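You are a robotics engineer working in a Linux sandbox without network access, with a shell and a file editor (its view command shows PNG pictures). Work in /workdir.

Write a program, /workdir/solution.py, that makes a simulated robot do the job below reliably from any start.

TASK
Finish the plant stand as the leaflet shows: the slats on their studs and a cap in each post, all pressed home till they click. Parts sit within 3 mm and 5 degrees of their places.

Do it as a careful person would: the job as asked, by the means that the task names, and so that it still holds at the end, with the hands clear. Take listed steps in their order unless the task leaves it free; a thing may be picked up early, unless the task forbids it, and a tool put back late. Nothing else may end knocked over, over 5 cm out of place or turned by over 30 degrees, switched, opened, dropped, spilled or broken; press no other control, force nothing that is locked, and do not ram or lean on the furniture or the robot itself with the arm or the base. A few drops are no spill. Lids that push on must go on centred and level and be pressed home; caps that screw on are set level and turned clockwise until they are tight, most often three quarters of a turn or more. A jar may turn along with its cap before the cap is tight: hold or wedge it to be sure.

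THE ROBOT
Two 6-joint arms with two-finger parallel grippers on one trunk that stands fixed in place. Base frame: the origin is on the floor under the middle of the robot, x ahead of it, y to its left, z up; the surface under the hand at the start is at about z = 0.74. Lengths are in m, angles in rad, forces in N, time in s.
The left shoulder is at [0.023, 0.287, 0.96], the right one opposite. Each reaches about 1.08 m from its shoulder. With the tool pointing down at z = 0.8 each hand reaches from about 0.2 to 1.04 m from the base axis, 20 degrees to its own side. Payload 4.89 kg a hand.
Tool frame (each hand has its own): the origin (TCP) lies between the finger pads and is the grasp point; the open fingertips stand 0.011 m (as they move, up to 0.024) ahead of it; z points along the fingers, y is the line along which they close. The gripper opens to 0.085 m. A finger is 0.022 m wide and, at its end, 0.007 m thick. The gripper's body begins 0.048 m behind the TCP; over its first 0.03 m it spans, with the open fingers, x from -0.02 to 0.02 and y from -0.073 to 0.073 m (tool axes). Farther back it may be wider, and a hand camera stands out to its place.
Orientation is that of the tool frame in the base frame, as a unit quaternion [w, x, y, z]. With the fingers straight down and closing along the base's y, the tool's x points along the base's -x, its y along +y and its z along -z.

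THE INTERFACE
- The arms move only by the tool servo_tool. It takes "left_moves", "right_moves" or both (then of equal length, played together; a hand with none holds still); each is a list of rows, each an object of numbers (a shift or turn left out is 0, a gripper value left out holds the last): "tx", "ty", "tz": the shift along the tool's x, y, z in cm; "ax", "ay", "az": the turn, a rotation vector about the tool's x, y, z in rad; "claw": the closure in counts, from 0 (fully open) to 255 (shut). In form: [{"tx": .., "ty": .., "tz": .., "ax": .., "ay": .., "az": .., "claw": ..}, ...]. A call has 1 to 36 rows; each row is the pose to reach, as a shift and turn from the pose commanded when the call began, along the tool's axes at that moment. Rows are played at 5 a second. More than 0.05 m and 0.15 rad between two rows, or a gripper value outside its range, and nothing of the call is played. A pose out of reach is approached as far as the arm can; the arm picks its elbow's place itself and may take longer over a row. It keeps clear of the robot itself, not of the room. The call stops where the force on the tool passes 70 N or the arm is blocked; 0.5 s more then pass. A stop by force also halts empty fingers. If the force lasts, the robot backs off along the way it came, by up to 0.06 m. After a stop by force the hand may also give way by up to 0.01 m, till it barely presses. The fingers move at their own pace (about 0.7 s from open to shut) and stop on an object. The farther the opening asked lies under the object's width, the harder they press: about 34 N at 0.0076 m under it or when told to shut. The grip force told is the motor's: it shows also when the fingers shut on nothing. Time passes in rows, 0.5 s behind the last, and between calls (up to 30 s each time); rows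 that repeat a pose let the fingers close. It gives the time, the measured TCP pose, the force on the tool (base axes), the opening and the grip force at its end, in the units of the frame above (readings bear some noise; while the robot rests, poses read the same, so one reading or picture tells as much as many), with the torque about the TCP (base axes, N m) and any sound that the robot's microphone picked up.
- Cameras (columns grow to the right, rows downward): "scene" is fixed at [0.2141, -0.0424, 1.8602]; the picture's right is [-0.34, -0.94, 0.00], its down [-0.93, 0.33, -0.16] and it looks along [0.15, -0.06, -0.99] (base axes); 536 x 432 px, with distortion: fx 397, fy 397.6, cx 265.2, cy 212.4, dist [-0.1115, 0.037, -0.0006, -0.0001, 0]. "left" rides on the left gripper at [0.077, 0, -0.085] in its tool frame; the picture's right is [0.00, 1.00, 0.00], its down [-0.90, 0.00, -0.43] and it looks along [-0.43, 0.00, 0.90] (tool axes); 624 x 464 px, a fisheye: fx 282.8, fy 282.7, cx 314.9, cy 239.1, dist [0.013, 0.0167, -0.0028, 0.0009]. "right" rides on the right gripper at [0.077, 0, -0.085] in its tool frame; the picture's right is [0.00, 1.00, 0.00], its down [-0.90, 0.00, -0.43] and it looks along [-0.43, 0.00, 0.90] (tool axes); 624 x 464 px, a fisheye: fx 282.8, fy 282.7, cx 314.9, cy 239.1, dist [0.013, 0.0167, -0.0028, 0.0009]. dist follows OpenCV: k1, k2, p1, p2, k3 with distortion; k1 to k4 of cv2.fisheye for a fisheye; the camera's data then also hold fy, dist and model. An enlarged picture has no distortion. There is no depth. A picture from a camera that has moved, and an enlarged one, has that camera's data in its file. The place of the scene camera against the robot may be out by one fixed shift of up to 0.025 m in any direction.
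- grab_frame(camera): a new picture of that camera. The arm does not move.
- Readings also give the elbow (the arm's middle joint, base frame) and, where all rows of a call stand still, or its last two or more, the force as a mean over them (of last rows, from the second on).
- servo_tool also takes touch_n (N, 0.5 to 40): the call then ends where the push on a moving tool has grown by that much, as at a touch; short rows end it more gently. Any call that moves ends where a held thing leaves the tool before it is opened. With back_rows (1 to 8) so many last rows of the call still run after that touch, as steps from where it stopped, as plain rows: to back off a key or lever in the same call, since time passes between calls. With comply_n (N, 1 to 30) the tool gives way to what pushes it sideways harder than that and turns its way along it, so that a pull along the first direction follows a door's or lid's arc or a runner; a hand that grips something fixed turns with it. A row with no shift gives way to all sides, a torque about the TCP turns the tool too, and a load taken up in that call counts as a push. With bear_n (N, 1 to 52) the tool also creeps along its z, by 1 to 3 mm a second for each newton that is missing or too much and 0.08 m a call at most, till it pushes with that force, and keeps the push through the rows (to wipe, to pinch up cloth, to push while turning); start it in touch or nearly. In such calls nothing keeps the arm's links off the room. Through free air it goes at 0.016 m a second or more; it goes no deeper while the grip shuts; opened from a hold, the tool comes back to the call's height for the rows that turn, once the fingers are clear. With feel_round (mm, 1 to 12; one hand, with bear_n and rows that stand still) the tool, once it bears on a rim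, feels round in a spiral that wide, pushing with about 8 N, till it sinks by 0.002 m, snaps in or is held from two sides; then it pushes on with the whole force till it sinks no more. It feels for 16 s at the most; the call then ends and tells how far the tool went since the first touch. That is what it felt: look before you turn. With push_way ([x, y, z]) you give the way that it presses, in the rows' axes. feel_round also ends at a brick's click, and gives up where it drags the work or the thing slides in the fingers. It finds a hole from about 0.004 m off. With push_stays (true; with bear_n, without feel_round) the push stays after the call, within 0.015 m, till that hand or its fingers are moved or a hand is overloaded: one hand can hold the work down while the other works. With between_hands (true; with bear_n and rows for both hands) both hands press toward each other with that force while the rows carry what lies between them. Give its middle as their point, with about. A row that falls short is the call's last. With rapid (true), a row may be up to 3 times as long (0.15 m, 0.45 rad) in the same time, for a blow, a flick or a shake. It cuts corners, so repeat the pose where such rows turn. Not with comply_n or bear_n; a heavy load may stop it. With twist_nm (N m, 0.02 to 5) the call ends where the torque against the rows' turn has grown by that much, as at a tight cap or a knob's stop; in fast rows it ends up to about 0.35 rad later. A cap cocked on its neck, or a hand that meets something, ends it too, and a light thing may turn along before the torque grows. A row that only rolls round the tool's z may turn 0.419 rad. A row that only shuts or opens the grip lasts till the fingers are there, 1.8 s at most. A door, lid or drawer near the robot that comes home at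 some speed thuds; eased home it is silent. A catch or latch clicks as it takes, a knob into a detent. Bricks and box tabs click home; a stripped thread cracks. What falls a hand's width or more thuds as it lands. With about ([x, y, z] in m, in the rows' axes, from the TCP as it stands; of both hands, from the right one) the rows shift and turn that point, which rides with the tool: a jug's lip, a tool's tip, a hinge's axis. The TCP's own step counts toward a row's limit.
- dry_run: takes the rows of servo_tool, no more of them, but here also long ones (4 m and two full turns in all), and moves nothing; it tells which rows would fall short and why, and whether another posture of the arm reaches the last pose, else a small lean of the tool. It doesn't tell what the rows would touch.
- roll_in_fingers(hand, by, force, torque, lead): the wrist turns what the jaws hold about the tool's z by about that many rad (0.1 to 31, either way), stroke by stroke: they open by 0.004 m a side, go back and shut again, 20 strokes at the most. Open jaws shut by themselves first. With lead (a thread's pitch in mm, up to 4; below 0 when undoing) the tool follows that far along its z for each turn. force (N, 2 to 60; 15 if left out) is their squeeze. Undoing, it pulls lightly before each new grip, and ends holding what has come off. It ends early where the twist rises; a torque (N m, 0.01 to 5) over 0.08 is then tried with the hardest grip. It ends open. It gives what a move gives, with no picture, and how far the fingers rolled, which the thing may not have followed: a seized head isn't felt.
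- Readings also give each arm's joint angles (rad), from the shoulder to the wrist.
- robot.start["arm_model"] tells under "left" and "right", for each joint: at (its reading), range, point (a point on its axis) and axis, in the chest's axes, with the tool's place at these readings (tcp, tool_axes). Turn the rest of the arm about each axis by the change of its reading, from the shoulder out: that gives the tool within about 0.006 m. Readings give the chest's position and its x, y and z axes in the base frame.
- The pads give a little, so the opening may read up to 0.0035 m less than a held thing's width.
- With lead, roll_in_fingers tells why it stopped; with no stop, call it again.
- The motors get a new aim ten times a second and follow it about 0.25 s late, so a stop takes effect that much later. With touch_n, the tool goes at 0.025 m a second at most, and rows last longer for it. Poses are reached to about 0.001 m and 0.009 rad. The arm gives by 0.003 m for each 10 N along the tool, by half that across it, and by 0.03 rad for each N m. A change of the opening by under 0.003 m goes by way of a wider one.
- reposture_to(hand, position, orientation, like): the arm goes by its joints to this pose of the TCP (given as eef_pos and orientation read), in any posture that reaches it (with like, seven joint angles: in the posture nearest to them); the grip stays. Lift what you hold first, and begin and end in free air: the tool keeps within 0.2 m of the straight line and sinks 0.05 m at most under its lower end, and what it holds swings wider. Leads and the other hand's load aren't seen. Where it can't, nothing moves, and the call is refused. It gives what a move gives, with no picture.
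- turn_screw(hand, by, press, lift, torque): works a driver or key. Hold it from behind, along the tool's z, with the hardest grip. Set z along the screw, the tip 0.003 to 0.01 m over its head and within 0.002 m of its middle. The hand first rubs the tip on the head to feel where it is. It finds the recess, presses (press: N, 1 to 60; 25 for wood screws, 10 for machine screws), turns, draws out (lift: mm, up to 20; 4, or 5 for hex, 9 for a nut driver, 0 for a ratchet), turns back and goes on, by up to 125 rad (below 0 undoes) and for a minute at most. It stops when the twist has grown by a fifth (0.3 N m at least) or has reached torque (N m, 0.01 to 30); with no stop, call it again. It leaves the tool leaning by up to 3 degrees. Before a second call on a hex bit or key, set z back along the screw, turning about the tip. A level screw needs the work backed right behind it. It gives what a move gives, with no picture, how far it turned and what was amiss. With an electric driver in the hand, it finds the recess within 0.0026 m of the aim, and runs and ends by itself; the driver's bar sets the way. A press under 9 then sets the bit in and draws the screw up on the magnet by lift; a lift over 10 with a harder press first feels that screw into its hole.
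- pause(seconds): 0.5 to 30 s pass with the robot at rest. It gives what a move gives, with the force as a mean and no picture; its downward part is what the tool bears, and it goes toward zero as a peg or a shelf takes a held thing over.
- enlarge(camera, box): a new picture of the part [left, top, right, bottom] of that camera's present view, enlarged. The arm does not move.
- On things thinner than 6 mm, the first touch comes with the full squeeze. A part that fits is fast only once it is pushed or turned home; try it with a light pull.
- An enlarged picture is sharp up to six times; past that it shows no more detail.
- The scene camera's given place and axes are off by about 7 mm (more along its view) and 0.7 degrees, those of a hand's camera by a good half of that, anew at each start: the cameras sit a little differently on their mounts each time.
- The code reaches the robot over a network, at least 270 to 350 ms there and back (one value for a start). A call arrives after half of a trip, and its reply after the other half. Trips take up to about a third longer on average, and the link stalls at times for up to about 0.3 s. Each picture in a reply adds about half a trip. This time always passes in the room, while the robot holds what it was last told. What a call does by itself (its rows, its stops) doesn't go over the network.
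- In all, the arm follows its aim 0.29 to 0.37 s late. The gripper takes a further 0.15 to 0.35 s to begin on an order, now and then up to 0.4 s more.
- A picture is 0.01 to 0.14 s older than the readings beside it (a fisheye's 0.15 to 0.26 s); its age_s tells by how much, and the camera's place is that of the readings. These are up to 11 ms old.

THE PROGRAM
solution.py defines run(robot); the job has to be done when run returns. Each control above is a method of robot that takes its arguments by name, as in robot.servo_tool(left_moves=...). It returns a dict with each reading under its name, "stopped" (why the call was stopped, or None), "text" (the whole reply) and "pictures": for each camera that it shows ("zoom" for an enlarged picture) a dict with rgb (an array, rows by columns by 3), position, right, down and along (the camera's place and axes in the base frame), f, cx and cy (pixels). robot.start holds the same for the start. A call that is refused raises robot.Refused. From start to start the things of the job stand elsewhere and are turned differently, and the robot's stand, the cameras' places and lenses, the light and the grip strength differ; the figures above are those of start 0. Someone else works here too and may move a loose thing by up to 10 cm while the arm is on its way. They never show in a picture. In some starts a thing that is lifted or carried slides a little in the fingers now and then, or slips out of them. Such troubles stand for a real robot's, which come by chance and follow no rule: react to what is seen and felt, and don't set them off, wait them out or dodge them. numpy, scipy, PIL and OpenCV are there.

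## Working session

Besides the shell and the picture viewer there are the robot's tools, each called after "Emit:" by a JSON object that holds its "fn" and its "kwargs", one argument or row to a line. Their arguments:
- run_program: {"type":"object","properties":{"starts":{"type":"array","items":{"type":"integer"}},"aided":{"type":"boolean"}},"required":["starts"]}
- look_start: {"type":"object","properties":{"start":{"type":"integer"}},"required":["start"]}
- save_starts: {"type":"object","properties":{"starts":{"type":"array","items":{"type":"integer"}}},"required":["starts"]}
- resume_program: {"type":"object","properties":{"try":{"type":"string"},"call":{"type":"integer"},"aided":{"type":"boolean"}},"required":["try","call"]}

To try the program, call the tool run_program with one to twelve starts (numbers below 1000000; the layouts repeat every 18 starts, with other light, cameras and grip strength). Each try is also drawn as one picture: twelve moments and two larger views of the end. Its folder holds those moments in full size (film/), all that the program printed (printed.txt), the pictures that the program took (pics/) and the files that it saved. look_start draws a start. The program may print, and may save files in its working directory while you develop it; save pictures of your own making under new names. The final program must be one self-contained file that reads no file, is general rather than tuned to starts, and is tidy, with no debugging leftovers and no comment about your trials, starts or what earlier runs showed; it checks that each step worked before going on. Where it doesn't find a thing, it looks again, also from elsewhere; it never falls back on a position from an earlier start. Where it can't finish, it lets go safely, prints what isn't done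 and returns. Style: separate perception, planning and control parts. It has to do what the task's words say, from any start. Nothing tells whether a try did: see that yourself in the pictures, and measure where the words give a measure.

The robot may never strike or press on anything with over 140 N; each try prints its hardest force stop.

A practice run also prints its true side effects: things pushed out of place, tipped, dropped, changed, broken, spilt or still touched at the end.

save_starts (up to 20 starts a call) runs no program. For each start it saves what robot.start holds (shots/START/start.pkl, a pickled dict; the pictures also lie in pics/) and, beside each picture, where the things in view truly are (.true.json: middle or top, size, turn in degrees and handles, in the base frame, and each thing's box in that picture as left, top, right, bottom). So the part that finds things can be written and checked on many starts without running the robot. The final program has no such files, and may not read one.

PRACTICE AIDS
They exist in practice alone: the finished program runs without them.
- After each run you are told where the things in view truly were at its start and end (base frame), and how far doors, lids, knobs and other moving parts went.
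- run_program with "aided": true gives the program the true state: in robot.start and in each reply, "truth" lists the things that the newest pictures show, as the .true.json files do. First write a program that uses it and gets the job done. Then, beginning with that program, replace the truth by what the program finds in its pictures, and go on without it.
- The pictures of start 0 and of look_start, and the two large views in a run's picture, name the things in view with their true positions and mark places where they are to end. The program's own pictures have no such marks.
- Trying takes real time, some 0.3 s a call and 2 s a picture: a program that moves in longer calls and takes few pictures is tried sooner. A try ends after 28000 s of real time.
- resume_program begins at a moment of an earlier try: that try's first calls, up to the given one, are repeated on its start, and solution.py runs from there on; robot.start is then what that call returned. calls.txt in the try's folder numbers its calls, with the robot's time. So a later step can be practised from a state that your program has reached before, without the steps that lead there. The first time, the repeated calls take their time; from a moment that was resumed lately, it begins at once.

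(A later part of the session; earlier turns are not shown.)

```bash
cd /workdir; cat src/p2.py
```

```text
# =====================================================================================================
# Perception
# =====================================================================================================


def ramp(values, zero, one):
    return np.clip((values - zero) / (one - zero), 0, 1)


def chroma(rgb):
    """Redness and blueness against green, as logarithms, so that they hardly depend on the light."""
    logs = np.log(rgb + 3.0)
    return logs[..., 0] - logs[..., 1], logs[..., 2] - logs[..., 1]


def colour_cast(picture):
    """The chroma of the gripper's own grey body, which fills the bottom middle of a hand camera's picture."""
    height, width = picture["rgb"].shape[:2]
    body = picture["rgb"][int(0.95 * height):, int(0.44 * width):int(0.56 * width)]
    return tuple(float(np.clip(value, -0.12, 0.12)) for value in chroma(body.reshape(-1, 3).mean(0)))


class View:
    """One picture with its camera; `blind` are the boxes of the robot's hand that hide part of it."""

    def __init__(self, picture, mount_error=np.zeros(6), cast=(0.0, 0.0), blind=Boxes()):
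        axes = np.array([picture["right"], picture["down"], picture["along"]], float).T
        self.reported = make_pose(Rotation.from_matrix(axes).as_matrix(), picture["position"])
        self.pose = nudged(self.reported, mount_error)
        self.rgb, self.cast, self.blind = picture["rgb"], cast, blind
        self.focal = np.array([picture["f"], picture.get("fy", picture["f"])], float)
        self.centre = np.array([picture["cx"], picture["cy"]], float)
        self.model, self.distortion = picture.get("model"), picture.get("dist")
        self._maps = None

    @property
    def origin(self):
        return self.pose[:3, 3]

    def project(self, points):
        """Pixels of points; those outside the lens's field land far outside the picture."""
        local = (np.asarray(points, float) - self.origin) @ self.pose[:3, :3]
        flat = local[..., :2] / np.maximum(local[..., 2:], 1e-6)
        radius = np.linalg.norm(flat, axis=-1, keepdims=True) + 1e-12
        field = 4.0
        if self.model == "fisheye":
            angle, field = np.arctan(radius), math.tan(1.08)
            flat = flat / radius * angle * np.polyval([*self.distortion[::-1], 1], angle ** 2)
        elif self.model == "radial":
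            flat, field = flat * np.polyval([*self.distortion[1::-1], 1], radius ** 2), 1.3
        return np.where(radius < field, self.centre + self.focal * flat, -1000.0)

    def contains(self, pixels, border=1):
        return ((pixels >= border) & (pixels <= np.array(self.rgb.shape[1::-1]) - 1 - border)).all(-1)

    def map(self, name):
        """The smoothed picture, or how much each pixel (0 to 1) has one of the scene's colours."""
        if self._maps is None:
            rgb = self.rgb.astype(np.float32)
            smooth = cv2.GaussianBlur(rgb, (0, 0), 0.7)
            red, blue = (cv2.GaussianBlur(tint - cast, (0, 0), 1.0) for tint, cast in zip(chroma(rgb), self.cast))
            vivid, hue = np.hypot(red, blue), np.degrees(np.arctan2(-blue, red))
            warm = ramp(vivid, 0.1, 0.18) * ramp(hue, 10, 20) * ramp(vivid, 0.95, 0.8)
            self._maps = {
                "smooth": smooth,
                "teal": ramp(-red, 0.2, 0.4) * ramp(blue - red, 0.15, 0.3) * ramp(blue, 0.25, 0.15),
                "wood": warm * ramp(hue, 61, 53),
                "board": warm * ramp(hue, 55, 61) * ramp(hue, 105, 95),
                "bench": ramp(vivid, 0.1, 0.16) * ramp(hue, 105, 115) * ramp(hue, 168, 160),
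                "black": ramp(np.hypot(red, blue - 0.02), 0.19, 0.09) * ramp(smooth[..., 1], 170, 130),
            }
            self._maps["not teal"] = 1 - self._maps["teal"]
        return self._maps[name]

    def sample(self, name, pixels):
        pixels = pixels.astype(np.float32)
        return cv2.remap(self.map(name).astype(np.float32, copy=False), pixels[..., 0], pixels[..., 1],
                         cv2.INTER_LINEAR)


class Sheet:
    """A grid on a level plane, onto which pictures are laid and shapes are cast as a camera sees them."""

    def __init__(self, pose, half_x, half_y, cell):
        self.pose, self.cell = pose, cell
        self.half = np.array([round(half_x / cell), round(half_y / cell)])
        self.shape = tuple(2 * self.half[::-1] + 1)

    def point(self, column, row):
        x, y = (np.asarray(column) - self.half[0]) * self.cell, (np.asarray(row) - self.half[1]) * self.cell
        return transform(self.pose, np.stack([x, y, np.zeros_like(x)], -1))

    def shadow(self, origin, boxes):
        """The cells that the boxes cover, seen from the origin."""
        mask = np.zeros(self.shape, np.uint8)
        local = inverse(self.pose)
        eye = transform(local, origin)
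        rays = unit(transform(local, boxes.corners()) - eye)
        cells = (eye[:2] + rays[..., :2] * (eye[2] / np.maximum(-rays[..., 2:], 0.05))) / self.cell + self.half
        for corners in np.round(cells * 8).astype(np.int32):
            cv2.fillConvexPoly(mask, cv2.convexHull(corners), 1, shift=3)
        return mask.astype(np.float32)

    def lay(self, view, names, hidden_by=Boxes()):
        """The view's colour maps on the sheet, followed by the mask of the cells that it sees."""
        pixels = view.project(self.point(*np.meshgrid(np.arange(self.shape[1]), np.arange(self.shape[0]))))
        above = hidden_by[hidden_by.corners()[..., 2].max(1, initial=0) > self.pose[2, 3] + 0.002]
        seen = view.contains(pixels) * (1 - self.shadow(view.origin, view.blind + above))
        return [view.sample(name, pixels) * seen for name in names] + [seen]

    def mosaic(self, views, names, hidden_by=Boxes()):
        """The mean of each colour map over the views that see a cell, followed by their number."""
        *sums, count = np.sum([self.lay(view, names, hidden_by) for view in views], axis=0)
        return [total / np.maximum(count, 1) for total in sums] + [count]


def correlate(image, template):
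    return cv2.filter2D(image, -1, template, borderType=cv2.BORDER_CONSTANT)


def peak(scores):
    _, best, _, (column, row) = cv2.minMaxLoc(scores)
    return best, column, row


def footprint(boxes, half, cell):
    """A template of the boxes as seen from straight above."""
    return Sheet(np.eye(4), half, half, cell).shadow(100 * Z, boxes)


def across(origin, points, tangents, outward):
    """Unit steps that cross a contour squarely, as seen from the origin, from its inside to its outside."""
    normals = unit(np.cross(tangents, points - origin))
    return normals * np.where((normals * outward).sum(1) < 0, -1, 1)[:, None]


def find_edges(view, points, normals, colour, span):
    """How far along each normal (within the span) the colour ends, and whether such an edge is there."""
    pixel = np.median(np.linalg.norm(points - view.origin, axis=1)) / view.focal[0]
    step = max(0.5 * pixel, span / 30)
    near, far = max(1, round(pixel / step)), max(3, round(max(3 * pixel, 0.0007) / step))
    count = math.ceil(span / step) + 1
    offsets = np.arange(-count - far, count + far + 1) * step
    pixels = view.project(points[:, None] + offsets[:, None] * normals[:, None])
    tones, likeness = view.sample("smooth", pixels) ** 0.8, view.sample(colour, pixels)

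    def moved(values, by):
        return values[:, far + by:far + by + 2 * count + 1]

    slope = np.linalg.norm(moved(tones, 1) - moved(tones, -1), axis=2)
    contrast = np.mean([moved(likeness, -by) - moved(likeness, by) for by in range(near, far + 1)], axis=0)
    merit = slope * np.maximum(contrast, 0) ** 2 / (1 + (offsets[far:-far] / span) ** 2)
    rows, best = np.arange(len(points)), 1 + merit[:, 1:-1].argmax(1)
    for _ in range(2):
        best = np.clip(best + np.argmax([slope[rows, best + by] for by in (-1, 0, 1)], axis=0) - 1, 1, 2 * count - 1)
    before, middle, after = (slope[rows, best + by] for by in (-1, 0, 1))
    fraction = np.clip(0.5 * (before - after) / np.minimum(before - 2 * middle + after, -1e-6), -0.5, 0.5)
    found = (contrast[rows, best] > 0.3) & view.contains(pixels[rows, best + far], border=3)
    return (best - count + fraction) * step, found


# ----- The stand


def search_stand(views, around, half, cell, yaws):
    """The level pose near `around` that best explains the teal in the views, and how well (0 to 1)."""
    levels = []
    for bars in (LOW_RAILS, HIGH_RAILS, CROSSBARS):
        sheet = Sheet(around @ shift(z=bars.centres[0, 2]), half + 0.2, half + 0.2, cell)
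        teal, count = sheet.mosaic(views, ["teal"])
        levels.append((bars, np.where(count > 0, teal, 0.1).astype(np.float32)))
    best = (-1.0, around)
    for yaw in yaws:
        total = 0
        for bars, teal in levels:
            inside, beside = (footprint(bars.grown(by).at(turn(Z, yaw)), 0.22, cell) for by in (-0.002, 0.03))
            total = total + correlate(teal, inside / inside.sum() - 0.5 * beside / beside.sum()) / len(levels)
        score, column, row = peak(total)
        if score / 0.8 > best[0]:
            x, y, _ = sheet.point(column, row)
            best = (score / 0.8, make_pose(around[:3, :3], (x, y, around[2, 3])) @ turn(Z, yaw))
    return best[1], best[0]


def find_stand(views):
    """The stand anywhere within the robot's reach, to about a centimetre."""
    middle = shift(0.65, 0, BENCH_HEIGHT + BOARD_THICKNESS)
    rough, _ = search_stand(views, middle, 0.55, 0.008, np.radians(np.arange(0, 360, 5)))
    return search_stand(views, rough, 0.03, 0.003, np.radians(np.arange(-6, 6.1, 1)))


@dataclass
class Sighting:
    """Points on a post's opening (stand's axes), each on a plane through the camera (normals in its axes)."""
    view: View
    post: int
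    points: np.ndarray
    normals: np.ndarray


def sight_posts(view, stand, posts, hidden_by=Boxes(), stray=0.02):
    """The edges of the open posts that the view shows within `stray` of where they are expected."""
    cell = 0.0005
    hole, mouth, rim = (footprint(Boxes([(0, 0, 0)], [(half, half, 0)]), 0.014, cell)
                        for half in (OPENING_HALF - 0.002, OPENING_HALF - 0.0005, POST_HALF - 0.0005))
    rim = rim - mouth
    sides = np.repeat([X, Y, -X, -Y], 9, axis=0)
    tangents = np.cross(Z, sides)
    outline = OPENING_HALF * (sides + tangents * np.tile(np.linspace(-0.72, 0.72, 9), 4)[:, None])
    sightings = []
    for post in posts:
        top = stand @ shift(*POST_TOPS[post])
        if unit(view.origin - top[:3, 3])[2] < 0.45:
            continue
        others = hidden_by + POSTS[np.arange(len(POSTS)) != post].at(stand)
        sheet = Sheet(top, stray + 0.014, stray + 0.014, cell)
        teal, black, seen = sheet.lay(view, ["teal", "black"], others)
        scores = correlate(2 * black - seen, hole / hole.sum()) + correlate(2 * teal - seen, rim / rim.sum())
        edge = len(hole) // 2
        score, column, row = peak(scores[edge:-edge, edge:-edge])
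        if score < 0.6:
            continue
        points = transform(make_pose(top[:3, :3], sheet.point(column + edge, row + edge)), outline)
        normals = across(view.origin, points, tangents @ top[:3, :3].T, sides @ top[:3, :3].T)
        offsets, found = find_edges(view, points, normals, "not teal", 0.0015)
        found &= ~(view.blind + others).crossed_by(view.origin, points)
        if (found.reshape(4, -1).sum(1) >= 3).sum() >= 3:
            rays = points + offsets[:, None] * normals - view.origin
            planes = unit(np.cross(tangents @ top[:3, :3].T, rays)) @ view.pose[:3, :3]
            sightings.append(Sighting(view, post, (POST_TOPS[post] + outline)[found], planes[found]))
    return sightings


def misfit(sighting, stand, camera):
    """In millimetres, how far the sighted points lie off their planes."""
    return 1000 * (transform(inverse(camera) @ stand, sighting.points) * sighting.normals).sum(1)


def fit_stand(sightings, stand):
    """The stand slid and turned on its support to fit the sightings, and the typical misfit (mm)."""
    def placed(values):
        return nudged(stand, np.array([values[0], values[1], 0, 0, 0, values[2] * 5]) / 1000)

    def errors(values):
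        return np.concatenate([misfit(one, placed(values), one.view.pose) for one in sightings] + [values * 0.2])

    result = least_squares(errors, np.zeros(3), loss="soft_l1", f_scale=0.2)
    return placed(result.x), float(np.median(np.abs(result.fun[:-3])))


def calibrate(sightings, stand):
    """Solve together for the stand's pose and each camera's error on its mount; `sightings` is keyed by hand."""
    scale = np.concatenate([[0.02, 0.02, 0.002, 0.05], np.tile([0.004] * 3 + [0.007] * 3, len(sightings))])

    def unpack(values):
        values = values * scale
        return nudged(stand, np.array([*values[:3], 0, 0, values[3]])), dict(zip(sightings, values[4:].reshape(-1, 6)))

    def errors(values):
        pose, mounts = unpack(values)
        return np.concatenate([misfit(one, pose, nudged(one.view.reported, mounts[side]))
                               for side in sightings for one in sightings[side]] + [0.3 * values])

    result = least_squares(errors, np.zeros(len(scale)), loss="soft_l1", f_scale=0.3)
    return *unpack(result.x), float(np.median(np.abs(result.fun[:-len(scale)])))


# ----- The loose parts


def outline(kind, pose, origin):
    """Points and outward normals of the part's silhouette, seen from the origin."""
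    points, normals = [], []
    eye = transform(inverse(pose), origin)
    for index, (centre, half, radius) in enumerate(zip(kind.shape.centres, kind.shape.halves, kind.rounding)):
        core, own, steps = half - radius, [], []
        for along, first, second in ((0, 1, 2), (1, 2, 0), (2, 0, 1)):
            for a, b in itertools.product((-1, 1), repeat=2):
                if (a * (eye - centre)[first] > core[first]) == (b * (eye - centre)[second] > core[second]):
                    continue
                count = int(np.clip(core[along] / 0.0007, 4, 30))
                edge = np.zeros((count, 3))
                edge[:, along] = np.linspace(-0.95, 0.95, count) * core[along]
                edge[:, first], edge[:, second] = a * core[first], b * core[second]
                step = across(eye, centre + edge, np.eye(3)[along], a * np.eye(3)[first] + b * np.eye(3)[second])
                own.append(centre + edge + radius * step)
                steps.append(step)
        own, steps = np.concatenate(own), np.concatenate(steps)
        free = ~kind.shape[np.arange(len(kind.shape)) != index].crossed_by(eye, own + 0.0002 * steps, beyond=9)
        points.append(own[free])
        normals.append(steps[free])
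    return transform(pose, np.concatenate(points)), np.concatenate(normals) @ pose[:3, :3].T


def rings(pose, origin):
    """Points and outward normals of the two black rings on a slat's top, seen from the origin."""
    angles = np.tile(np.linspace(0, 2 * math.pi, 24, endpoint=False), 2)
    spokes = np.stack([np.cos(angles), np.sin(angles), 0 * angles], 1)
    points = transform(pose, RING_RADIUS * spokes + np.repeat([X, -X], 24, axis=0) * HALF_SPAN + SLAT.top * Z)
    spokes = spokes @ pose[:3, :3].T
    facing = unit(origin - points) @ pose[:3, 2] > 0.25
    return points[facing], across(origin, points, np.cross(pose[:3, 2], spokes), spokes)[facing]


def visible_edges(kind, pose, view, hidden_by, span):
    """For each contour of the part that the view should show: (colour, points, normals, offsets, found)."""
    contours = [(kind.colour, *outline(kind, pose, view.origin))]
    if kind is SLAT:
        contours.append(("black", *rings(pose, view.origin)))
    for colour, points, normals in contours:
        clear = view.contains(view.project(points), border=4)
        clear &= ~(view.blind + hidden_by).crossed_by(view.origin, points)
        if clear.sum() >= 3:
            yield colour, points[clear], normals[clear], *find_edges(view, points[clear], normals[clear], colour, span)


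@dataclass
class Fit:
    pose: np.ndarray
    agreement: float     # share of the expected edges that are where the pose puts them
    ring_agreement: float
    edges: int


def fit_part(kind, pose, views, spread, hidden_by=Boxes(), spans=(0.005, 0.003, 0.002, 0.0012, 0.0012), axes=None):
    """Refine a part's pose on its edges in the views.

    `spread` is how far the pose may be off: three shifts and three turns along `axes` (the part's own by default).
    """
    start = pose
    axes = pose[:3, :3] if axes is None else axes
    for span in spans:
        matches = [match[1:] for view in views for match in visible_edges(kind, pose, view, hidden_by, span)]
        if not matches:
            return Fit(pose, 0.0, 0.0, 0)
        points, normals, offsets, found = (np.concatenate(field) for field in zip(*matches))
        rows = np.hstack([normals @ axes, np.cross(points - pose[:3, 3], normals) @ axes])[found]
        drift = np.concatenate([(pose - start)[:3, 3] @ axes, rotation_vector(pose[:3, :3] @ start[:3, :3].T) @ axes])
        prior, step = (0.0005 / np.asarray(spread)) ** 2, np.zeros(6)
        for tolerance in (span, span / 2, span / 4, span / 4):
            weights = 1 / (1 + ((offsets[found] - rows @ step) / tolerance) ** 2) ** 2
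            step = np.linalg.solve((rows.T * weights) @ rows + np.diag(prior),
                                   (rows.T * weights) @ offsets[found] - prior * drift)
        pose = make_pose(turn(axes @ step[3:])[:3, :3] @ pose[:3, :3], pose[:3, 3] + axes @ step[:3])
    return judge_part(kind, pose, views, hidden_by)


def judge_part(kind, pose, views, hidden_by=Boxes(), tolerance=0.0006):
    hits, ring_hits = [], []
    for view in views:
        pixel = np.linalg.norm(view.origin - pose[:3, 3]) / view.focal[0]
        for colour, _, _, offsets, found in visible_edges(kind, pose, view, hidden_by, 2 * tolerance + pixel):
            (hits if colour == kind.colour else ring_hits).extend(found & (np.abs(offsets) < tolerance + pixel / 2))
    return Fit(pose, float(np.mean(hits + ring_hits or 0)), float(np.mean(ring_hits or 0)), len(hits + ring_hits))


def contrast_template(shape, rim):
    """Scores 1 where a colour fills the shape and stays off a rim that many cells wide."""
    around = cv2.dilate(shape, cv2.getStructuringElement(cv2.MORPH_ELLIPSE, (2 * rim + 1,) * 2)) - shape
    return shape / shape.sum(), around / around.sum()


def spot_slats(sheet, wood, seen, threshold=0.45):
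    """Slats in a mosaic, best first, as (score, level pose)."""
    yaws = np.radians(np.arange(0, 180, 3))
    evidence = np.where(seen > 0, wood, 0.35).astype(np.float32)
    shapes = [footprint(SLAT.shape.at(turn(Z, yaw)), 0.125, sheet.cell) for yaw in yaws]
    scores = np.array([correlate(evidence, inside - 0.35 * around)
                       for inside, around in (contrast_template(shape, 4) for shape in shapes)])
    found = []
    while len(found) < 9:
        index, row, column = np.unravel_index(scores.argmax(), scores.shape)
        if scores[index, row, column] < threshold:
            break
        pose = make_pose(sheet.pose[:3, :3], sheet.point(column, row)) @ turn(Z, yaws[index])
        found.append((float(scores[index, row, column]), pose))
        taken = sheet.shadow(pose[:3, 3] + 100 * Z, SLAT.shape.at(pose))
        for score, shape in zip(scores, shapes):
            score[correlate(taken, shape / shape.sum()) > 0.2] = 0
    return found


def spot_caps(sheet, black, ground, threshold=0.4):
    """Black lumps of a cap's size that lie on the bench or the board, best first, as (score, position)."""
    reach = np.hypot(*np.mgrid[-15:16, -15:16]) * sheet.cell
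    inside, around = (mask.astype(np.float32) / mask.sum() for mask in (reach < 0.011, abs(reach - 0.025) < 0.004))
    scores = correlate(black, inside - 0.6 * around) * (correlate(ground, around) > 0.25)
    found = []
    while len(found) < 12:
        score, column, row = peak(scores)
        if score < threshold:
            break
        found.append((score, sheet.point(column, row)))
        cv2.circle(scores, (column, row), round(0.022 / sheet.cell), 0, -1)
    return found


def cap_postures():
    """The rotations in which a cap can rest: upright, upside down and on its side."""
    return [turn(Z, math.radians(yaw)) @ turn(Y, roll)
            for roll, whole in ((0, 90), (math.pi, 90), (CAP_LYING, 360)) for yaw in range(0, whole, 10)]


def search_cap(views, near, supports, hidden_by, stray, rotations):
    """Poses of a cap within `stray` of a point, best first, by its silhouette in the views."""
    cell, guesses = 0.001, []
    for support in supports:
        middle = shift(near[0], near[1], support + 0.013)
        sheet, stencil = Sheet(middle, stray + 0.036, stray + 0.036, cell), Sheet(middle, 0.036, 0.036, cell)
        layers = [sheet.lay(view, ["black"], hidden_by) for view in views]
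        for rotation in rotations:
            pose = resting(CAP, rotation, near[0], near[1], support)
            scores = 0
            for view, (black, seen) in zip(views, layers):
                inside, around = contrast_template(stencil.shadow(view.origin, CAP.shape.grown(-0.0004).at(pose)), 3)
                scores = scores + cv2.matchTemplate((black + 0.4 * (1 - seen)).astype(np.float32),
                                                    inside - 0.5 * around, cv2.TM_CCORR) / len(views)
            away = np.hypot(*(np.indices(scores.shape) - len(scores) // 2)) * cell
            score, column, row = peak(scores - 2 * np.maximum(away - 0.008, 0).astype(np.float32))
            guesses.append((score, shift(*(np.array([column, row]) - len(scores) // 2) * cell) @ pose))
    return sorted(guesses, key=lambda guess: -guess[0])


def measure_cap(views, near, supports, hidden_by, stray=0.015):
    """The best fit of a cap near a point, in whichever way it rests; None if there is no cap."""
    guesses = search_cap(views, near, supports, hidden_by, stray, cap_postures())
    tried, fits = [], []
    for score, pose in guesses:
        if score < max(0.4, guesses[0][0] - 0.15) or len(tried) == 8:
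            break
        if all(angle_between(pose[:3, 2], other[:3, 2]) > 0.5 for other in tried):
            tried.append(pose)
            fits.append(fit_part(CAP, pose, views, [0.004, 0.004, 0.002, 0.04, 0.04, 0.2], hidden_by,
                                 spans=(0.003, 0.002, 0.0012, 0.0012), axes=np.eye(3)))
    return max(fits, key=lambda fit: fit.agreement, default=None)


def measure_slat(views, near, hidden_by):
    """The best fit of a slat that lies about like `near`, on whichever face."""
    fits = []
    for roll in (0, 0.35, -0.35, math.pi / 2, -math.pi / 2):
        fits.append(fit_part(SLAT, near @ turn(X, roll), views, [0.01, 0.01, 0.01, 0.2, 0.05, 0.05], hidden_by,
                             spans=(0.008, 0.005, 0.003, 0.002, 0.0012, 0.0012)))
        if fits[-1].agreement > 0.85:
            break
    return max(fits, key=lambda fit: fit.agreement)
```

```bash
cd /workdir; cat dev/lib.py dev/base.py dev/t1.py dev/t3.py dev/t2.py dev/tile.py; cat dev/e4.py
```

```text
import sys,glob,pickle,json,time,os
src=''.join(open(f).read() for f in sorted(glob.glob('/workdir/src/p?.py')))
open('/workdir/dev/_all.py','w').write(src)
sys.path.insert(0,'/workdir/dev')
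from _all import *
np.set_printoptions(precision=4,suppress=True,linewidth=170)
def truth(s):
    th={}
    for k in (s%18,s%18+18):
      for c in ['scene','left','right']:
        for t in json.load(open(f'/workdir/shots/{k}/pics/000_{c}.true.json'))['things']: th[(t['name'],tuple(t['centre']))]=t
    return list(th.values())
def true_stand(s):
    fr=[t for t in truth(s) if t['name']=='stand frame'][0]
    return shift(*fr['centre'][:2],.75)@turn(Z,np.radians(fr['yaw']+90))
def q2R(q): return Rotation.from_quat([*q[1:],q[0]]).as_matrix()
def draw_boxes(im,view,boxes,col=(0,0,255),k=1):
    for c in boxes.corners():
        for i in range(8):
            for b in (1,2,4):
                if not i&b:
                    u=view.project(c[i]+np.linspace(0,1,8)[:,None]*(c[i|b]-c[i]))
                    if (u>-999).all(): cv2.polylines(im,[np.round(((u+.5)*k-.5)*8).astype(np.int32)],False,col,1,cv2.LINE_AA,3)
import numpy as np, cv2, pickle
from scipy.spatial.transform import Rotation as Rot
def q2R(q): return Rot.from_quat([q[1],q[2],q[3],q[0]]).as_matrix()
def R2q(R):
    q=Rot.from_matrix(R).as_quat(); return [q[3],q[0],q[1],q[2]]
def down(yaw):
    return Rot.from_euler('z',yaw).as_matrix()@np.diag([-1.,1,-1])
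class Arm:
    def __init__(s,robot,side):
        s.r=robot; s.side=side; s.take(robot.start); s.p=s.mp.copy(); s.R=s.mR.copy(); s.claw=0
    def take(s,o):
        s.o=o; s.mp=np.array(o[s.side+'_eef_pos']); s.mR=q2R(o[s.side+'_orientation']); s.f=np.array(o[s.side+'_contact_force']); s.w=o[s.side+'_width']
    def row(s,p,R,claw=None):
        t=s.R.T@(p-s.p)*100; a=Rot.from_matrix(s.R.T@R).as_rotvec()
        d=dict(tx=t[0],ty=t[1],tz=t[2],ax=a[0],ay=a[1],az=a[2])
        if claw is not None: d['claw']=claw
        return {k:float(v) for k,v in d.items()}
    def go(s,p=None,R=None,claw=None,step=0.045,hold=0,**kw):
        p=s.p if p is None else np.array(p,float); R=s.R if R is None else R
        rv=Rot.from_matrix(s.R.T@R).as_rotvec()
        n=max(1,int(np.ceil(max(np.linalg.norm(p-s.p)/step,np.linalg.norm(rv)/0.14))))
        P=[(s.p+(p-s.p)*i/n, s.R@Rot.from_rotvec(rv*i/n).as_matrix()) for i in range(1,n+1)]+[(p,R)]*hold
        while P:
            c,P=P[:36],P[36:]
            o=s.r.servo_tool(**{s.side+'_moves':[s.row(a,b,claw) for a,b in c]},**kw)
            s.take(o)
            if o['stopped'] or kw: s.p=s.mp.copy(); s.R=s.mR.copy()
            else: s.p,s.R=c[-1]
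            if o['stopped']: break
        return o
def save(name,pic):
    cv2.imwrite(name+'.png',pic['rgb'][:,:,::-1]); pickle.dump(pic,open(name+'.pkl','wb'))
def fproj(pic,P):
    P=np.atleast_2d(P)-pic['position']; X=np.stack([P@pic['right'],P@pic['down'],P@pic['along']],-1)
    if pic.get('model')=='fisheye':
        r=np.hypot(X[:,0],X[:,1])+1e-12; t=np.arctan2(r,X[:,2]); k=pic['dist']
        td=t*(1+k[0]*t**2+k[1]*t**4+k[2]*t**6+k[3]*t**8)
        return np.stack([pic['cx']+pic['f']*td*X[:,0]/r,pic['cy']+pic['fy']*td*X[:,1]/r],-1)
    return np.stack([pic['cx']+pic['f']*X[:,0]/X[:,2],pic['cy']+pic['f']*X[:,1]/X[:,2]],-1)
def handpic(A):
    p0=A.r.start['pictures'][A.side]; R0=q2R(A.r.start[A.side+'_orientation']); t0=np.array(A.r.start[A.side+'_eef_pos'])
    d=dict(p0); T=A.mR@R0.T
    d['position']=A.mp+T@(p0['position']-t0)
    for k in ('right','down','along'): d[k]=T@p0[k]
    return d
def zoom(A,P,rad,name):
    d=handpic(A); u=fproj(d,P)[0]; h=max(rad/np.linalg.norm(np.array(P)-d['position'])*283,30)
    box=[int(max(0,u[0]-h)),int(max(0,u[1]-h)),int(min(624,u[0]+h)),int(min(464,u[1]+h))]
    o=A.r.enlarge(camera=A.side,box=box); z=o['pictures']['zoom']; z['tp']=A.mp.copy(); z['tR']=A.mR.copy(); z['box']=box; z['truth']=o.get('truth'); save(name,z); return z
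def full(A,name):
    o=A.r.grab_frame(camera=A.side); z=o['pictures'][A.side]; z['tp']=A.mp.copy(); z['tR']=A.mR.copy(); z['truth']=o.get('truth'); save(name,z); return z
def tilt(yaw,t): return down(yaw)@Rot.from_euler('y',t).as_matrix()
def viewpose(target,dist,yaw,t):
    R=tilt(yaw,t); al=R@np.array([-0.43,0,0.903]); cam=np.array(target)-dist*al
    return cam-R@np.array([0.077,0,-0.085]),R
def brief(A,o,tag=''):
    t=o['text'].split('\n'); ex=[l for l in t if not any(l.startswith(k) for k in ('clock','left_','right_','chest','left joints','right joints'))]
    print(tag,'t',o['clock'],'p',A.mp,'cmd',A.p.round(4),'F',A.f,'T',o[A.side+'_ft_torque'],'w',A.w,'ff',o[A.side+'_finger_force'],'|',o['stopped'],ex)
def things(o,name): return [(t['centre'],t['yaw'],t['tilt']) for t in o['truth'] if name in t['name']]
from lib import *
for s in range(0):
    d=pickle.load(open(f'shots/{s}/start.pkl','rb')); t=time.time()
    V=[View(d['pictures']['scene'])]
    for h in ('left','right'):
        T=make_pose(q2R(d[h+'_orientation']),d[h+'_eef_pos'])
        V.append(View(d['pictures'][h],cast=colour_cast(d['pictures'][h]),blind=blind_spots(.085).at(T)))
    p,sc=find_stand(V); e=difference(true_stand(s),p)
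    print(s,'%.2f'%sc,(e[:2]*1000).round(0),np.degrees(e[5]).round(1),'%.1fs'%(time.time()-t),end=' | ' if s%3<2 else '\n')
Zs=[pickle.load(open(f,'rb')) for f in sorted(glob.glob('runs/005_start0/f?.pkl'))]
cast=colour_cast(pickle.load(open('shots/0/start.pkl','rb'))['pictures']['right'])
V=[View(z,cast=cast,blind=blind_spots(.085).at(make_pose(z['tR'],z['tp']))) for z in Zs]
st=true_stand(0)@shift(.005,-.004,0)@turn(Z,.02)
t=time.time(); S=[sight_posts(v,st,range(6)) for v in V]; print([len(x) for x in S],time.time()-t)
p,m,r=calibrate({'right':sum(S,[])},st); print(difference(true_stand(0),p)*1000,m['right']*1000,r,time.time()-t)
ims=[]
for v in V[1],V[3]:
    v.pose=nudged(v.reported,m['right']); im=v.rgb[:,:,::-1].copy(); draw_boxes(im,v,(STAND+STUDS).at(p)); draw_boxes(im,v,v.blind,(0,255,0)); ims.append(im)
cv2.imwrite('pics/t.png',np.hstack(ims))
from lib import *
L=lambda f: pickle.load(open(f,'rb'))
cast=colour_cast(L('shots/0/start.pkl')['pictures']['right'])
m=np.array([-5.05,1.13,-2.62,1.91,-8.67,1.93])/1000
mk=lambda z: View(z,m,cast=cast,blind=blind_spots(.085).at(make_pose(z['tR'],z['tp'])))
V=[mk(L(f)) for f in sorted(glob.glob('runs/005_start0/f?.pkl'))]
st=true_stand(0)@shift(.0004,.00025,0); hid=STAND.at(st).grown(.002)
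t=time.time()
sh=Sheet(st@shift(z=.012),.32,.6,.002); wood,black,board,bench,n=sh.mosaic(V,['wood','black','board','bench'],hid)
print(time.time()-t)
for sc,p in spot_slats(sh,wood,n): print(round(sc,2),p[:3,3],np.degrees(np.arctan2(p[1,0],p[0,0])))
print(time.time()-t)
for sc,p in spot_caps(sh,black,board+bench): print(round(sc,2),p)
print(time.time()-t)
f=measure_slat(V,shift(.492,-.252,.757)@turn(Z,.02),hid); print(f,time.time()-t)
f=measure_cap([mk(L('runs/005_start0/cap.pkl')),V[0]],[.315,-.32],[.74,.75],hid); print(f,time.time()-t)
cv2.imwrite('pics/t.png',(np.dstack([board+bench*.5,wood,black]).transpose(1,0,2)*255).clip(0,255).astype(np.uint8))
from lib import *
import _all
Zs=[pickle.load(open(f,'rb')) for f in sorted(glob.glob('runs/005_start0/f?.pkl'))]
cast=colour_cast(pickle.load(open('shots/0/start.pkl','rb'))['pictures']['right'])
m=np.array([-5.05,1.13,-2.62,1.91,-8.67,1.93])/1000
V=[View(z,m,cast=cast) for z in Zs]
st=true_stand(0)@shift(.0004,.00025,0)
rows=[]
for v in V[0],V[2]:
    r=[];r2=[]
    for p in range(6):
        sh=Sheet(st@shift(*POST_TOPS[p]),.025,.025,.00025)
        t,b,_=sh.lay(v,['teal','black'])
        px=v.project(sh.point(*np.meshgrid(np.arange(201),np.arange(201))))
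        r.append(cv2.remap(v.rgb,*px.astype(np.float32).transpose(2,0,1),cv2.INTER_LINEAR)[:,:,::-1]); r2.append((np.dstack([t,t*0,b])*255).astype(np.uint8))
    rows+=[np.hstack(r),np.hstack(r2)]
cv2.imwrite('pics/t.png',np.vstack(rows))
import sys
from PIL import Image
out=sys.argv[1]; n=int(sys.argv[2]); ims=[Image.open(f) for f in sys.argv[3:]]
w=max(i.width for i in ims); h=max(i.height for i in ims)
W=Image.new('RGB',(w*n,h*((len(ims)+n-1)//n)))
for k,i in enumerate(ims): W.paste(i,((k%n)*w,(k//n)*h))
W.save(out)
def run(robot):
    A=Arm(robot,'left'); B=Arm(robot,'right')
    def exact(A,p):
        A.go(p,hold=2)
        d=np.array(p)-A.mp; A.go(A.p+d,hold=2); A.p=A.mp.copy()
    # gripper photographs: left hand seen by the right one
    A.go([0.5,0.15,1.05],down(0))
    p,R=viewpose([0.48,0.15,1.12],0.36,1.57,-0.95); B.go(p,R,hold=3); print(B.mp-p)
    for nm,yaw,cl in [('g0',0,0),('g1',1.571,0),('g2',1.571,170),('g3',1.571,255)]:
        o=A.go(R=down(yaw),claw=cl,hold=6); z=zoom(B,[0.48,0.15,1.12],0.14,nm); z['op']=A.mp; z['oR']=A.mR; z['w']=A.w; save(nm,z)
    A.go([0.49,0.235,0.85],down(0),claw=90)
    exact(A,[0.49,0.235,0.776]); A.go(claw=255,hold=3)
    A.go([0.49,0.235,1.0]); A.go([0.5,0.15,1.2],down(0)@Rot.from_euler('x',0.8).as_matrix(),hold=3); zoom(B,[0.5,0.15,1.2],0.14,'under')
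    B.go([0.4,-0.5,1.15],down(0))
    A.go([0.48,0.075,0.92],down(0)); z=full(A,'h'); print(things(z,'slat')[0],A.mp)
    for d in [(0.002,0),(0,0.002),(0.003,0),(0,0.003)]:
        exact(A,[0.48+d[0],0.075+d[1],0.858]); p0=A.mp.copy()
        o=A.go(A.p-[0,0,0.013],step=0.003,touch_n=8); brief(A,o,'touch%s'%(d,))
        o=A.go(hold=2); brief(A,o,'stay')
        A.go(A.p+[0,0,0.015],hold=2); print('up',A.mp-A.p)
    exact(A,[0.48,0.075,0.858])
    o=A.go(A.p-[0,0,0.025],step=0.003,touch_n=12); brief(A,o,'seat')
    o=A.go(hold=2); brief(A,o,'stay')
    o=A.go(claw=135,hold=3); brief(A,o,'open')
    A.go([0.48,0.075,0.88]); A.go(claw=255,hold=4);  A.go([0.48,0.075,0.862],hold=2)
    o=A.go(A.p-[0,0,0.025],step=0.003,touch_n=5); brief(A,o,'tip')
    o=A.go(A.p-[0,0,0.008],hold=3); brief(A,o,'press')
    A.go([0.48,0.075,0.95])
    A.go([0.308,0.213,0.95],down(np.radians(25)),claw=90)
    exact(A,[0.308,0.213,0.786])
    o=A.go(claw=255,hold=3); brief(A,o,'grip')
    A.go([0.308,0.213,0.92]); A.go([0.385,0.16,0.92],down(0))
    for d in [(0.001,0),(0,0.001),(0.002,0),(0,0.002),(0.003,0),(0,0.003)]:
        exact(A,[0.385+d[0],0.16+d[1],0.877]); print(things(A.o,'cap')[1:2],A.mp)
        o=A.go(A.p-[0,0,0.012],step=0.003,touch_n=6); brief(A,o,'touch%s'%(d,))
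        A.go(A.p+[0,0,0.012],hold=2); print('up',A.mp-A.p)
    # is the frame loose?
    exact(A,[0.385,0.16,0.877]); A.go(A.p-[0,0,0.008],step=0.003,hold=1)
    for k in range(4):
        o=A.go(A.p+[0.001,0,0],hold=2); brief(A,o,'side')
    o=A.go(A.p+[0,0,0.03],hold=2); z=full(A,'e'); print(things(z,'frame'))
```

View /workdir/start0/pics/000_scene.png

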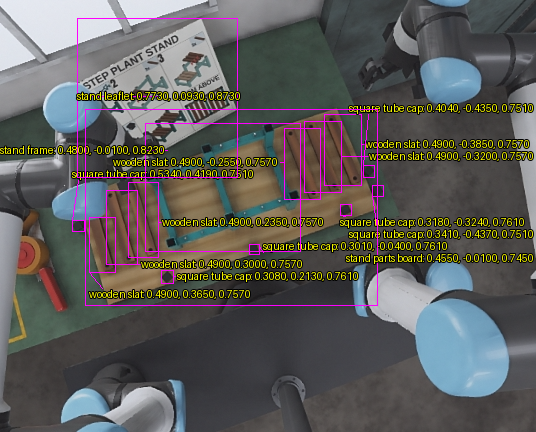

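View /workdir/runs/007_start0/film.png

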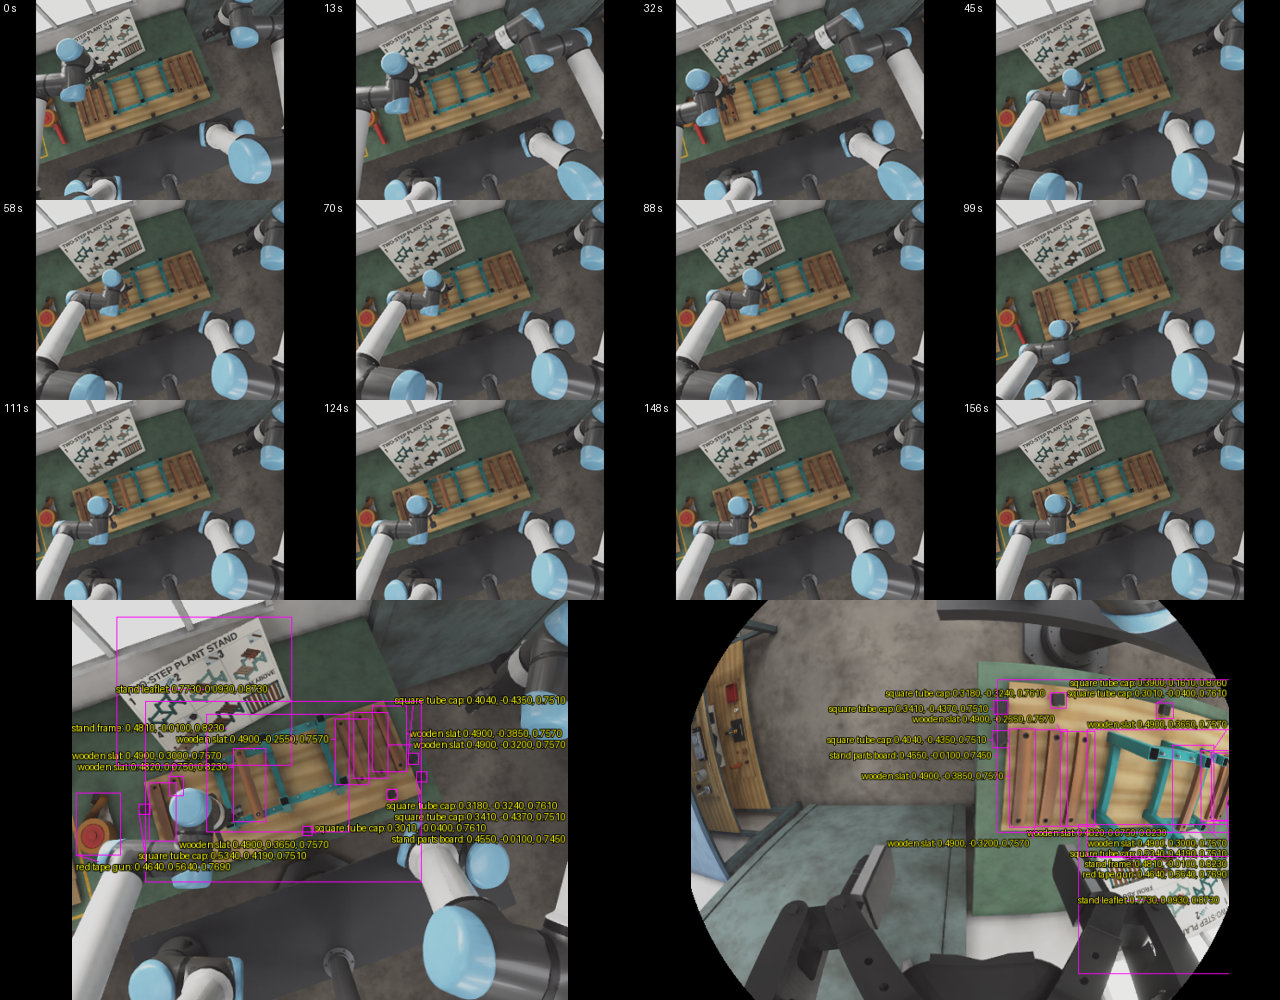

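```bash
cd /workdir; python3 - <<'E'
import pickle,numpy as np,json
d=pickle.load(open('shots/0/start.pkl','rb'))
for k,v in d.items():
    if k not in('pictures',): print(k, str(v)[:2500])
E
cat runs/007_start0/calls.txt | head -30; cat runs/007_start0/printed.txt | tail -40 | cut -c1-330; cat shots/0/pics/000_scene.true.json | head -c 1500
```

```text
stopped None
text clock: 0.0
left_eef_pos: [0.5408, 0.1474, 1.0666]
left_orientation: [0.0, -0.001, 1.0, 0.0]
left_contact_force: [-0.1, -0.2, -0.1]
left_ft_torque: [0.01, 0.02, 0.0]
left_width: 0.0851
left_finger_force: 0.0
left_joint angles: [0.271, 0.12, 0.0, 1.637, 1.759, 1.571, 0.272]
left_elbow: [0.1085, 0.398, 1.3801]
right_eef_pos: [0.5137, -0.4151, 1.1295]
right_orientation: [0.0, 0.0, 1.0, 0.0]
right_contact_force: [0.7, -0.9, 0.0]
right_ft_torque: [0.0, 0.02, -0.02]
right_width: 0.0853
right_finger_force: 0.0
right_joint angles: [-0.29, -0.138, 0.0, 1.733, 1.595, 1.571, -0.29]
right_elbow: [0.0032, -0.3976, 1.3794]
chest position: [-0.0, -0.0, 0.9598]
chest axes: [[1.0, 0.0004, 0.0], [-0.0004, 1.0, 0.0], [0.0, 0.0, 1.0]]
clock 0.0
left_eef_pos [0.5408, 0.1474, 1.0666]
left_orientation [0.0, -0.001, 1.0, 0.0]
left_contact_force [-0.1, -0.2, -0.1]
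left_ft_torque [0.01, 0.02, 0.0]
left_width 0.0851
left_finger_force 0.0
left_joint angles [0.271, 0.12, 0.0, 1.637, 1.759, 1.571, 0.272]
left_elbow [0.1085, 0.398, 1.3801]
right_eef_pos [0.5137, -0.4151, 1.1295]
right_orientation [0.0, 0.0, 1.0, 0.0]
right_contact_force [0.7, -0.9, 0.0]
right_ft_torque [0.0, 0.02, -0.02]
right_width 0.0853
right_finger_force 0.0
right_joint angles [-0.29, -0.138, 0.0, 1.733, 1.595, 1.571, -0.29]
right_elbow [0.0032, -0.3976, 1.3794]
chest position [-0.0, -0.0, 0.9598]
chest axes [[1.0, 0.0004, 0.0], [-0.0004, 1.0, 0.0], [0.0, 0.0, 1.0]]
arm_model {'left': {'at': [0.27105, 0.12078, 0.0, 1.63782, 1.75877, 1.57062, 0.27175], 'range': [[-2.96706, 2.96706], [-1.65806, 1.95477], [0.0, 0.0], [0.03491, 2.86234], [-1.15192, 4.76475], [-2.96706, 2.96706], [-3.05433, 3.05433]], 'point': [[0.06, 0.42, 0.0], [0.023, 0.287, 0.0], [0.023, 0.287, 0.0], [0.1075, 0.3995, 0.4219], [0.4785, 0.2964, 0.3487], [0.4445, 0.1741, 0.3487], [0.5409, 0.1472, 0.2488]], 'axis': [[0.0, 0.0, -1.0], [0.2678, 0.9635, 0.0], [0.0, 0.0, 0.0], [0.2678, 0.9635, 0.0], [-0.2678, -0.9635, 0.0], [0.9635, -0.2678, 0.0003], [-0.0002, 0.0003, 1.0]], 'slides': [False, False, False, False, False, False, False], 'tcp': [0.5409, 0.1472, 0.1067], 'tool_axes': [[-1.0, -0.0006, -0.0002], [-0.0006, 1.0, -0.0003], [0.0002, -0.0003, -1.0]]}, 'right': {'at': [-0.28972, -0.13823, 0.0, 1.73294, 1.59471, 1.5708, -0.29007], 'range': [[-2.96706, 2.96706], [-1.65806, 1.95477], [0.0, 0.0], [0.03491, 2.86234], [-1.15192, 4.76475], [-2.96706, 2.96706], [-3.05433, 3.05433]], 'point': [[0.06, -0.42, 0.0], [0.0994, -0.2878, 0.0], [0.0994, -0.2878, 0.0], [0.0059, -0.3966, 0.4209], [0.3815, -0.5085, 0.4116], [0.4177, -0.3868, 0.4116], [0.5136, -0.4154, 0.3116]], 'axis': [[0.0, 0.0, 1.0], [0.2856, 0.9583, 0.0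], [0.0, 0.0, 0.0], [0.2856, 0.9583, 0.0], [-0.2856, -0.9583, 0.0], [-0.9583, 0.2856, -0.0001], [0.0001, 0.0, -1.0]], 'slides': [False, False, False, False, False, False, False], 'tcp': [0.5136, -0.4154, 0.1695], 'tool_axes': [[-1.0, -0.0004, -0.0001], [-0.0004, 1.0, 0.0], [0.0001, 0.0, -1.0]]}}
1 1.6 s servo_tool
2 5.8 s servo_tool
3 8.1 s servo_tool
4 8.4 s enlarge
5 13.1 s servo_tool
6 13.4 s enlarge
7 16.8 s servo_tool
8 17.1 s enlarge
9 20.4 s servo_tool
10 20.7 s enlarge
11 24.4 s servo_tool
12 26.1 s servo_tool
13 27.8 s servo_tool
14 29.9 s servo_tool
15 31.8 s servo_tool
16 34.6 s servo_tool
17 34.9 s enlarge
18 38.6 s servo_tool
19 40.9 s servo_tool
20 41.2 s grab_frame
21 43.1 s servo_tool
22 44.6 s servo_tool
23 46.6 s servo_tool
24 48.1 s servo_tool
25 49.6 s servo_tool
26 51.2 s servo_tool
27 52.7 s servo_tool
28 54.6 s servo_tool
29 56.1 s servo_tool
30 57.7 s servo_tool
stay t 48.1 p [0.4814 0.0743 0.8506] cmd [0.4814 0.0744 0.8506] F [-1.9  1.   1.1] T [0.04, 0.06, 0.04] w 0.03 ff 34.1 | None []
up [0.0015 0.0006 0.0007]
touch(0, 0.002) t 54.6 p [0.4796 0.0762 0.8457] cmd [0.4796 0.0762 0.8457] F [ 2.4 -3.7  1. ] T [-0.11, -0.01, 0.05] w 0.03 ff 33.7 | None []
stay t 56.1 p [0.4797 0.0761 0.8446] cmd [0.4796 0.0762 0.8457] F [ 0.3 -3.6  0. ] T [-0.08, 0.0, 0.09] w 0.03 ff 33.9 | None []
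up [ 0.0006  0.0009 -0.0008]
touch(0.003, 0) t 62.4 p [0.4838 0.0744 0.8528] cmd [0.4838 0.0744 0.8528] F [-0.5 -1.3 -0.6] T [0.02, -0.03, -0.03] w 0.03 ff 33.8 | stopped in row 4 (left hand): the force on the tool changed by as much as was asked; the commanded pose now lies on the row's line, as far along as the tool got ["stopped in row 4 (left hand): the
stay t 63.9 p [0.4838 0.0744 0.8528] cmd [0.4838 0.0744 0.8528] F [-0.3  0.2  0.1] T [-0.01, -0.03, 0.01] w 0.03 ff 33.7 | None []
up [-0.0003  0.0001 -0.0006]
touch(0, 0.003) t 70.5 p [0.4804 0.077  0.8469] cmd [0.4804 0.077  0.8469] F [-0.4 -2.5  4.4] T [-0.01, 0.24, -0.09] w 0.03 ff 34.1 | None []
stay t 72.0 p [0.4803 0.077  0.8468] cmd [0.4804 0.077  0.8469] F [ 2.6 -1.3  5. ] T [-0.01, 0.2, -0.11] w 0.03 ff 33.5 | None []
up [-0.0011  0.0004 -0.002 ]
seat t 79.2 p [0.48   0.0753 0.8406] cmd [0.48   0.0753 0.8406] F [ 0.6 -0.8  0.6] T [0.0, -0.2, -0.01] w 0.03 ff 33.8 | stopped in row 9 (left hand): the force on the tool changed by as much as was asked; the commanded pose now lies on the row's line, as far along as the tool got ['heard: snap', "stopped in row 9 (left hand): t
stay t 80.7 p [0.48   0.0753 0.8407] cmd [0.48   0.0753 0.8406] F [0.6 2.9 0. ] T [0.09, -0.31, 0.0] w 0.03 ff 34.0 | None []
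open t 82.9 p [0.4799 0.0744 0.8406] cmd [0.48   0.0753 0.8406] F [-0.3  0.4 -0.2] T [0.0, -0.02, -0.03] w 0.0402 ff 0.0 | None []
tip t 89.8 p [0.4808 0.0739 0.8538] cmd [0.4808 0.0739 0.8538] F [-0.2  0.7 -0.7] T [0.02, 0.0, -0.01] w 0.0002 ff 26.1 | stopped in row 5 (left hand): the force on the tool changed by as much as was asked; the commanded pose now lies on the row's line, as far along as the tool got ["stopped in row 5 (left hand): the force on th
press t 91.6 p [0.4808 0.0739 0.8537] cmd [0.4808 0.0739 0.8458] F [-4.1  2.7 19.4] T [0.06, 0.1, -0.02] w 0.0002 ff 23.8 | None []
grip t 101.2 p [0.3077 0.2128 0.7855] cmd [0.3076 0.2129 0.7854] F [ 0.1 -0.1  0.5] T [0.02, -0.01, 0.01] w 0.0246 ff 33.6 | None []
[([0.386, 0.16, 0.852], 0.0, 0)] [0.3857 0.1601 0.8769]
touch(0.001, 0) t 109.6 p [0.3848 0.1607 0.8643] cmd [0.3848 0.1607 0.8643] F [-0.8  1.  -0.4] T [0.02, 0.04, 0.0] w 0.0246 ff 33.6 | None []
up [ 4.e-04 -3.e-04  1.e-04]
[([0.385, 0.16, 0.853], 0.0, 0)] [0.3852 0.1603 0.8773]
touch(0, 0.001) t 116.1 p [0.3847 0.1603 0.8656] cmd [0.3847 0.1603 0.8656] F [-0.6  0.   0.2] T [0.0, 0.04, -0.04] w 0.0246 ff 33.8 | None []
up [ 4.e-04 -1.e-04 -2.e-04]
[([0.387, 0.159, 0.853], 0.0, 0)] [0.3871 0.1593 0.8772]
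touch(0.002, 0) t 122.5 p [0.3872 0.1602 0.8725] cmd [0.3872 0.1602 0.8725] F [ 0.5 -0.6  0.4] T [-0.02, -0.01, -0.02] w 0.0246 ff 33.8 | stopped in row 5 (left hand): the force on the tool changed by as much as was asked; the commanded pose now lies on the row's line, as far along as the tool got ["stopped in row 5 (left hand):
up [-1.e-04  3.e-04 -8.e-04]
[([0.386, 0.162, 0.852], 0.0, 0)] [0.3855 0.1621 0.8766]
touch(0, 0.002) t 128.9 p [0.385  0.1609 0.8694] cmd [0.385  0.1609 0.8694] F [-0.4 -3.6 -1.5] T [-0.13, 0.06, 0.0] w 0.0246 ff 33.8 | stopped in row 5 (left hand): the force on the tool changed by as much as was asked; the commanded pose now lies on the row's line, as far along as the tool got ["stopped in row 5 (left hand): th
up [0.0004 0.0016 0.0003]
[([0.388, 0.16, 0.853], 0.0, 0)] [0.3876 0.1596 0.8775]
touch(0.003, 0) t 135.3 p [0.3878 0.1598 0.8724] cmd [0.3878 0.1598 0.8724] F [0.7 0.2 0.8] T [-0.01, -0.03, 0.0] w 0.0246 ff 34.3 | stopped in row 5 (left hand): the force on the tool changed by as much as was asked; the commanded pose now lies on the row's line, as far along as the tool got ["stopped in row 5 (left hand): the 
up [-0.0005 -0.0002 -0.0006]
[([0.386, 0.163, 0.852], 0.0, 0)] [0.3853 0.1627 0.8766]
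touch(0, 0.003) t 141.7 p [0.3848 0.1626 0.8723] cmd [0.3848 0.1626 0.8723] F [0.4 0.  1.8] T [0.0, -0.01, 0.01] w 0.0246 ff 34.1 | stopped in row 5 (left hand): the force on the tool changed by as much as was asked; the commanded pose now lies on the row's line, as far along as the tool got ["stopped in row 5 (left hand): the f
up [-0.0002  0.0003 -0.0004]
side t 149.4 p [0.3853 0.1603 0.8691] cmd [0.3856 0.1595 0.8695] F [-1.7  0.5  0.6] T [-0.01, 0.08, 0.02] w 0.0246 ff 33.8 | None []
side t 151.0 p [0.3862 0.1605 0.8693] cmd [0.3866 0.1595 0.8695] F [-4.7  0.1  1.1] T [-0.04, 0.14, -0.01] w 0.0246 ff 34.0 | None []
side t 152.5 p [0.3874 0.1607 0.8692] cmd [0.3876 0.1595 0.8695] F [-4.8  0.  -0.2] T [0.06, 0.13, 0.0] w 0.0246 ff 33.5 | None []
side t 154.0 p [0.388  0.1605 0.8692] cmd [0.3886 0.1595 0.8695] F [-4.6  2.1  0.1] T [0.06, 0.17, -0.03] w 0.0246 ff 34.7 | None []
[([0.481, -0.01, 0.823], -90.0, 0)]
{"time_s": 0.0, "things": [{"name": "wooden slat", "centre": [0.49, 0.235, 0.757], "size": [0.03, 0.216, 0.015], "yaw": -90.0, "tilt": 0, "foot_top_z": [0.75, 0.765], "box": [128, 182, 158, 257]}, {"name": "wooden slat", "centre": [0.49, 0.3, 0.757], "size": [0.03, 0.216, 0.015], "yaw": -90.0, "tilt": 0, "foot_top_z": [0.75, 0.765], "box": [106, 190, 137, 264]}, {"name": "wooden slat", "centre": [0.49, 0.365, 0.757], "size": [0.03, 0.216, 0.015], "yaw": -90.0, "tilt": 0, "foot_top_z": [0.75, 0.765], "box": [89, 217, 115, 272]}, {"name": "wooden slat", "centre": [0.49, -0.255, 0.757], "size": [0.03, 0.216, 0.015], "yaw": -90.0, "tilt": 0, "foot_top_z": [0.75, 0.765], "box": [284, 128, 320, 199]}, {"name": "wooden slat", "centre": [0.49, -0.32, 0.757], "size": [0.03, 0.216, 0.015], "yaw": -90.0, "tilt": 0, "foot_top_z": [0.75, 0.765], "box": [304, 121, 341, 192]},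 {"name": "wooden slat", "centre": [0.49, -0.385, 0.757], "size": [0.03, 0.216, 0.015], "yaw": -90.0, "tilt": 0, "foot_top_z": [0.75, 0.765], "box": [324, 114, 361, 185]}, {"name": "square tube cap", "centre": [0.301, -0.04, 0.761], "size": [0.025, 0.025, 0.022], "yaw": 174.0, "tilt": 0, "foot_top_z": [0.75, 0.772], "box": [249, 244, 259, 254]}, {"name": "square tube cap", "centre": [0.308, 0.213, 0.761], "size": [0.025, 0.025, 0.022], "yaw": 25.0, "tilt": 0, "foot_top_z": [0.75, 0.772], "box": [161, 270, 173, 283]}, {"name": "square tube cap", "centre": [0.534, 0.419, 0.751], "size": [0.025, 0.025, 0.022], "yaw": -169
```

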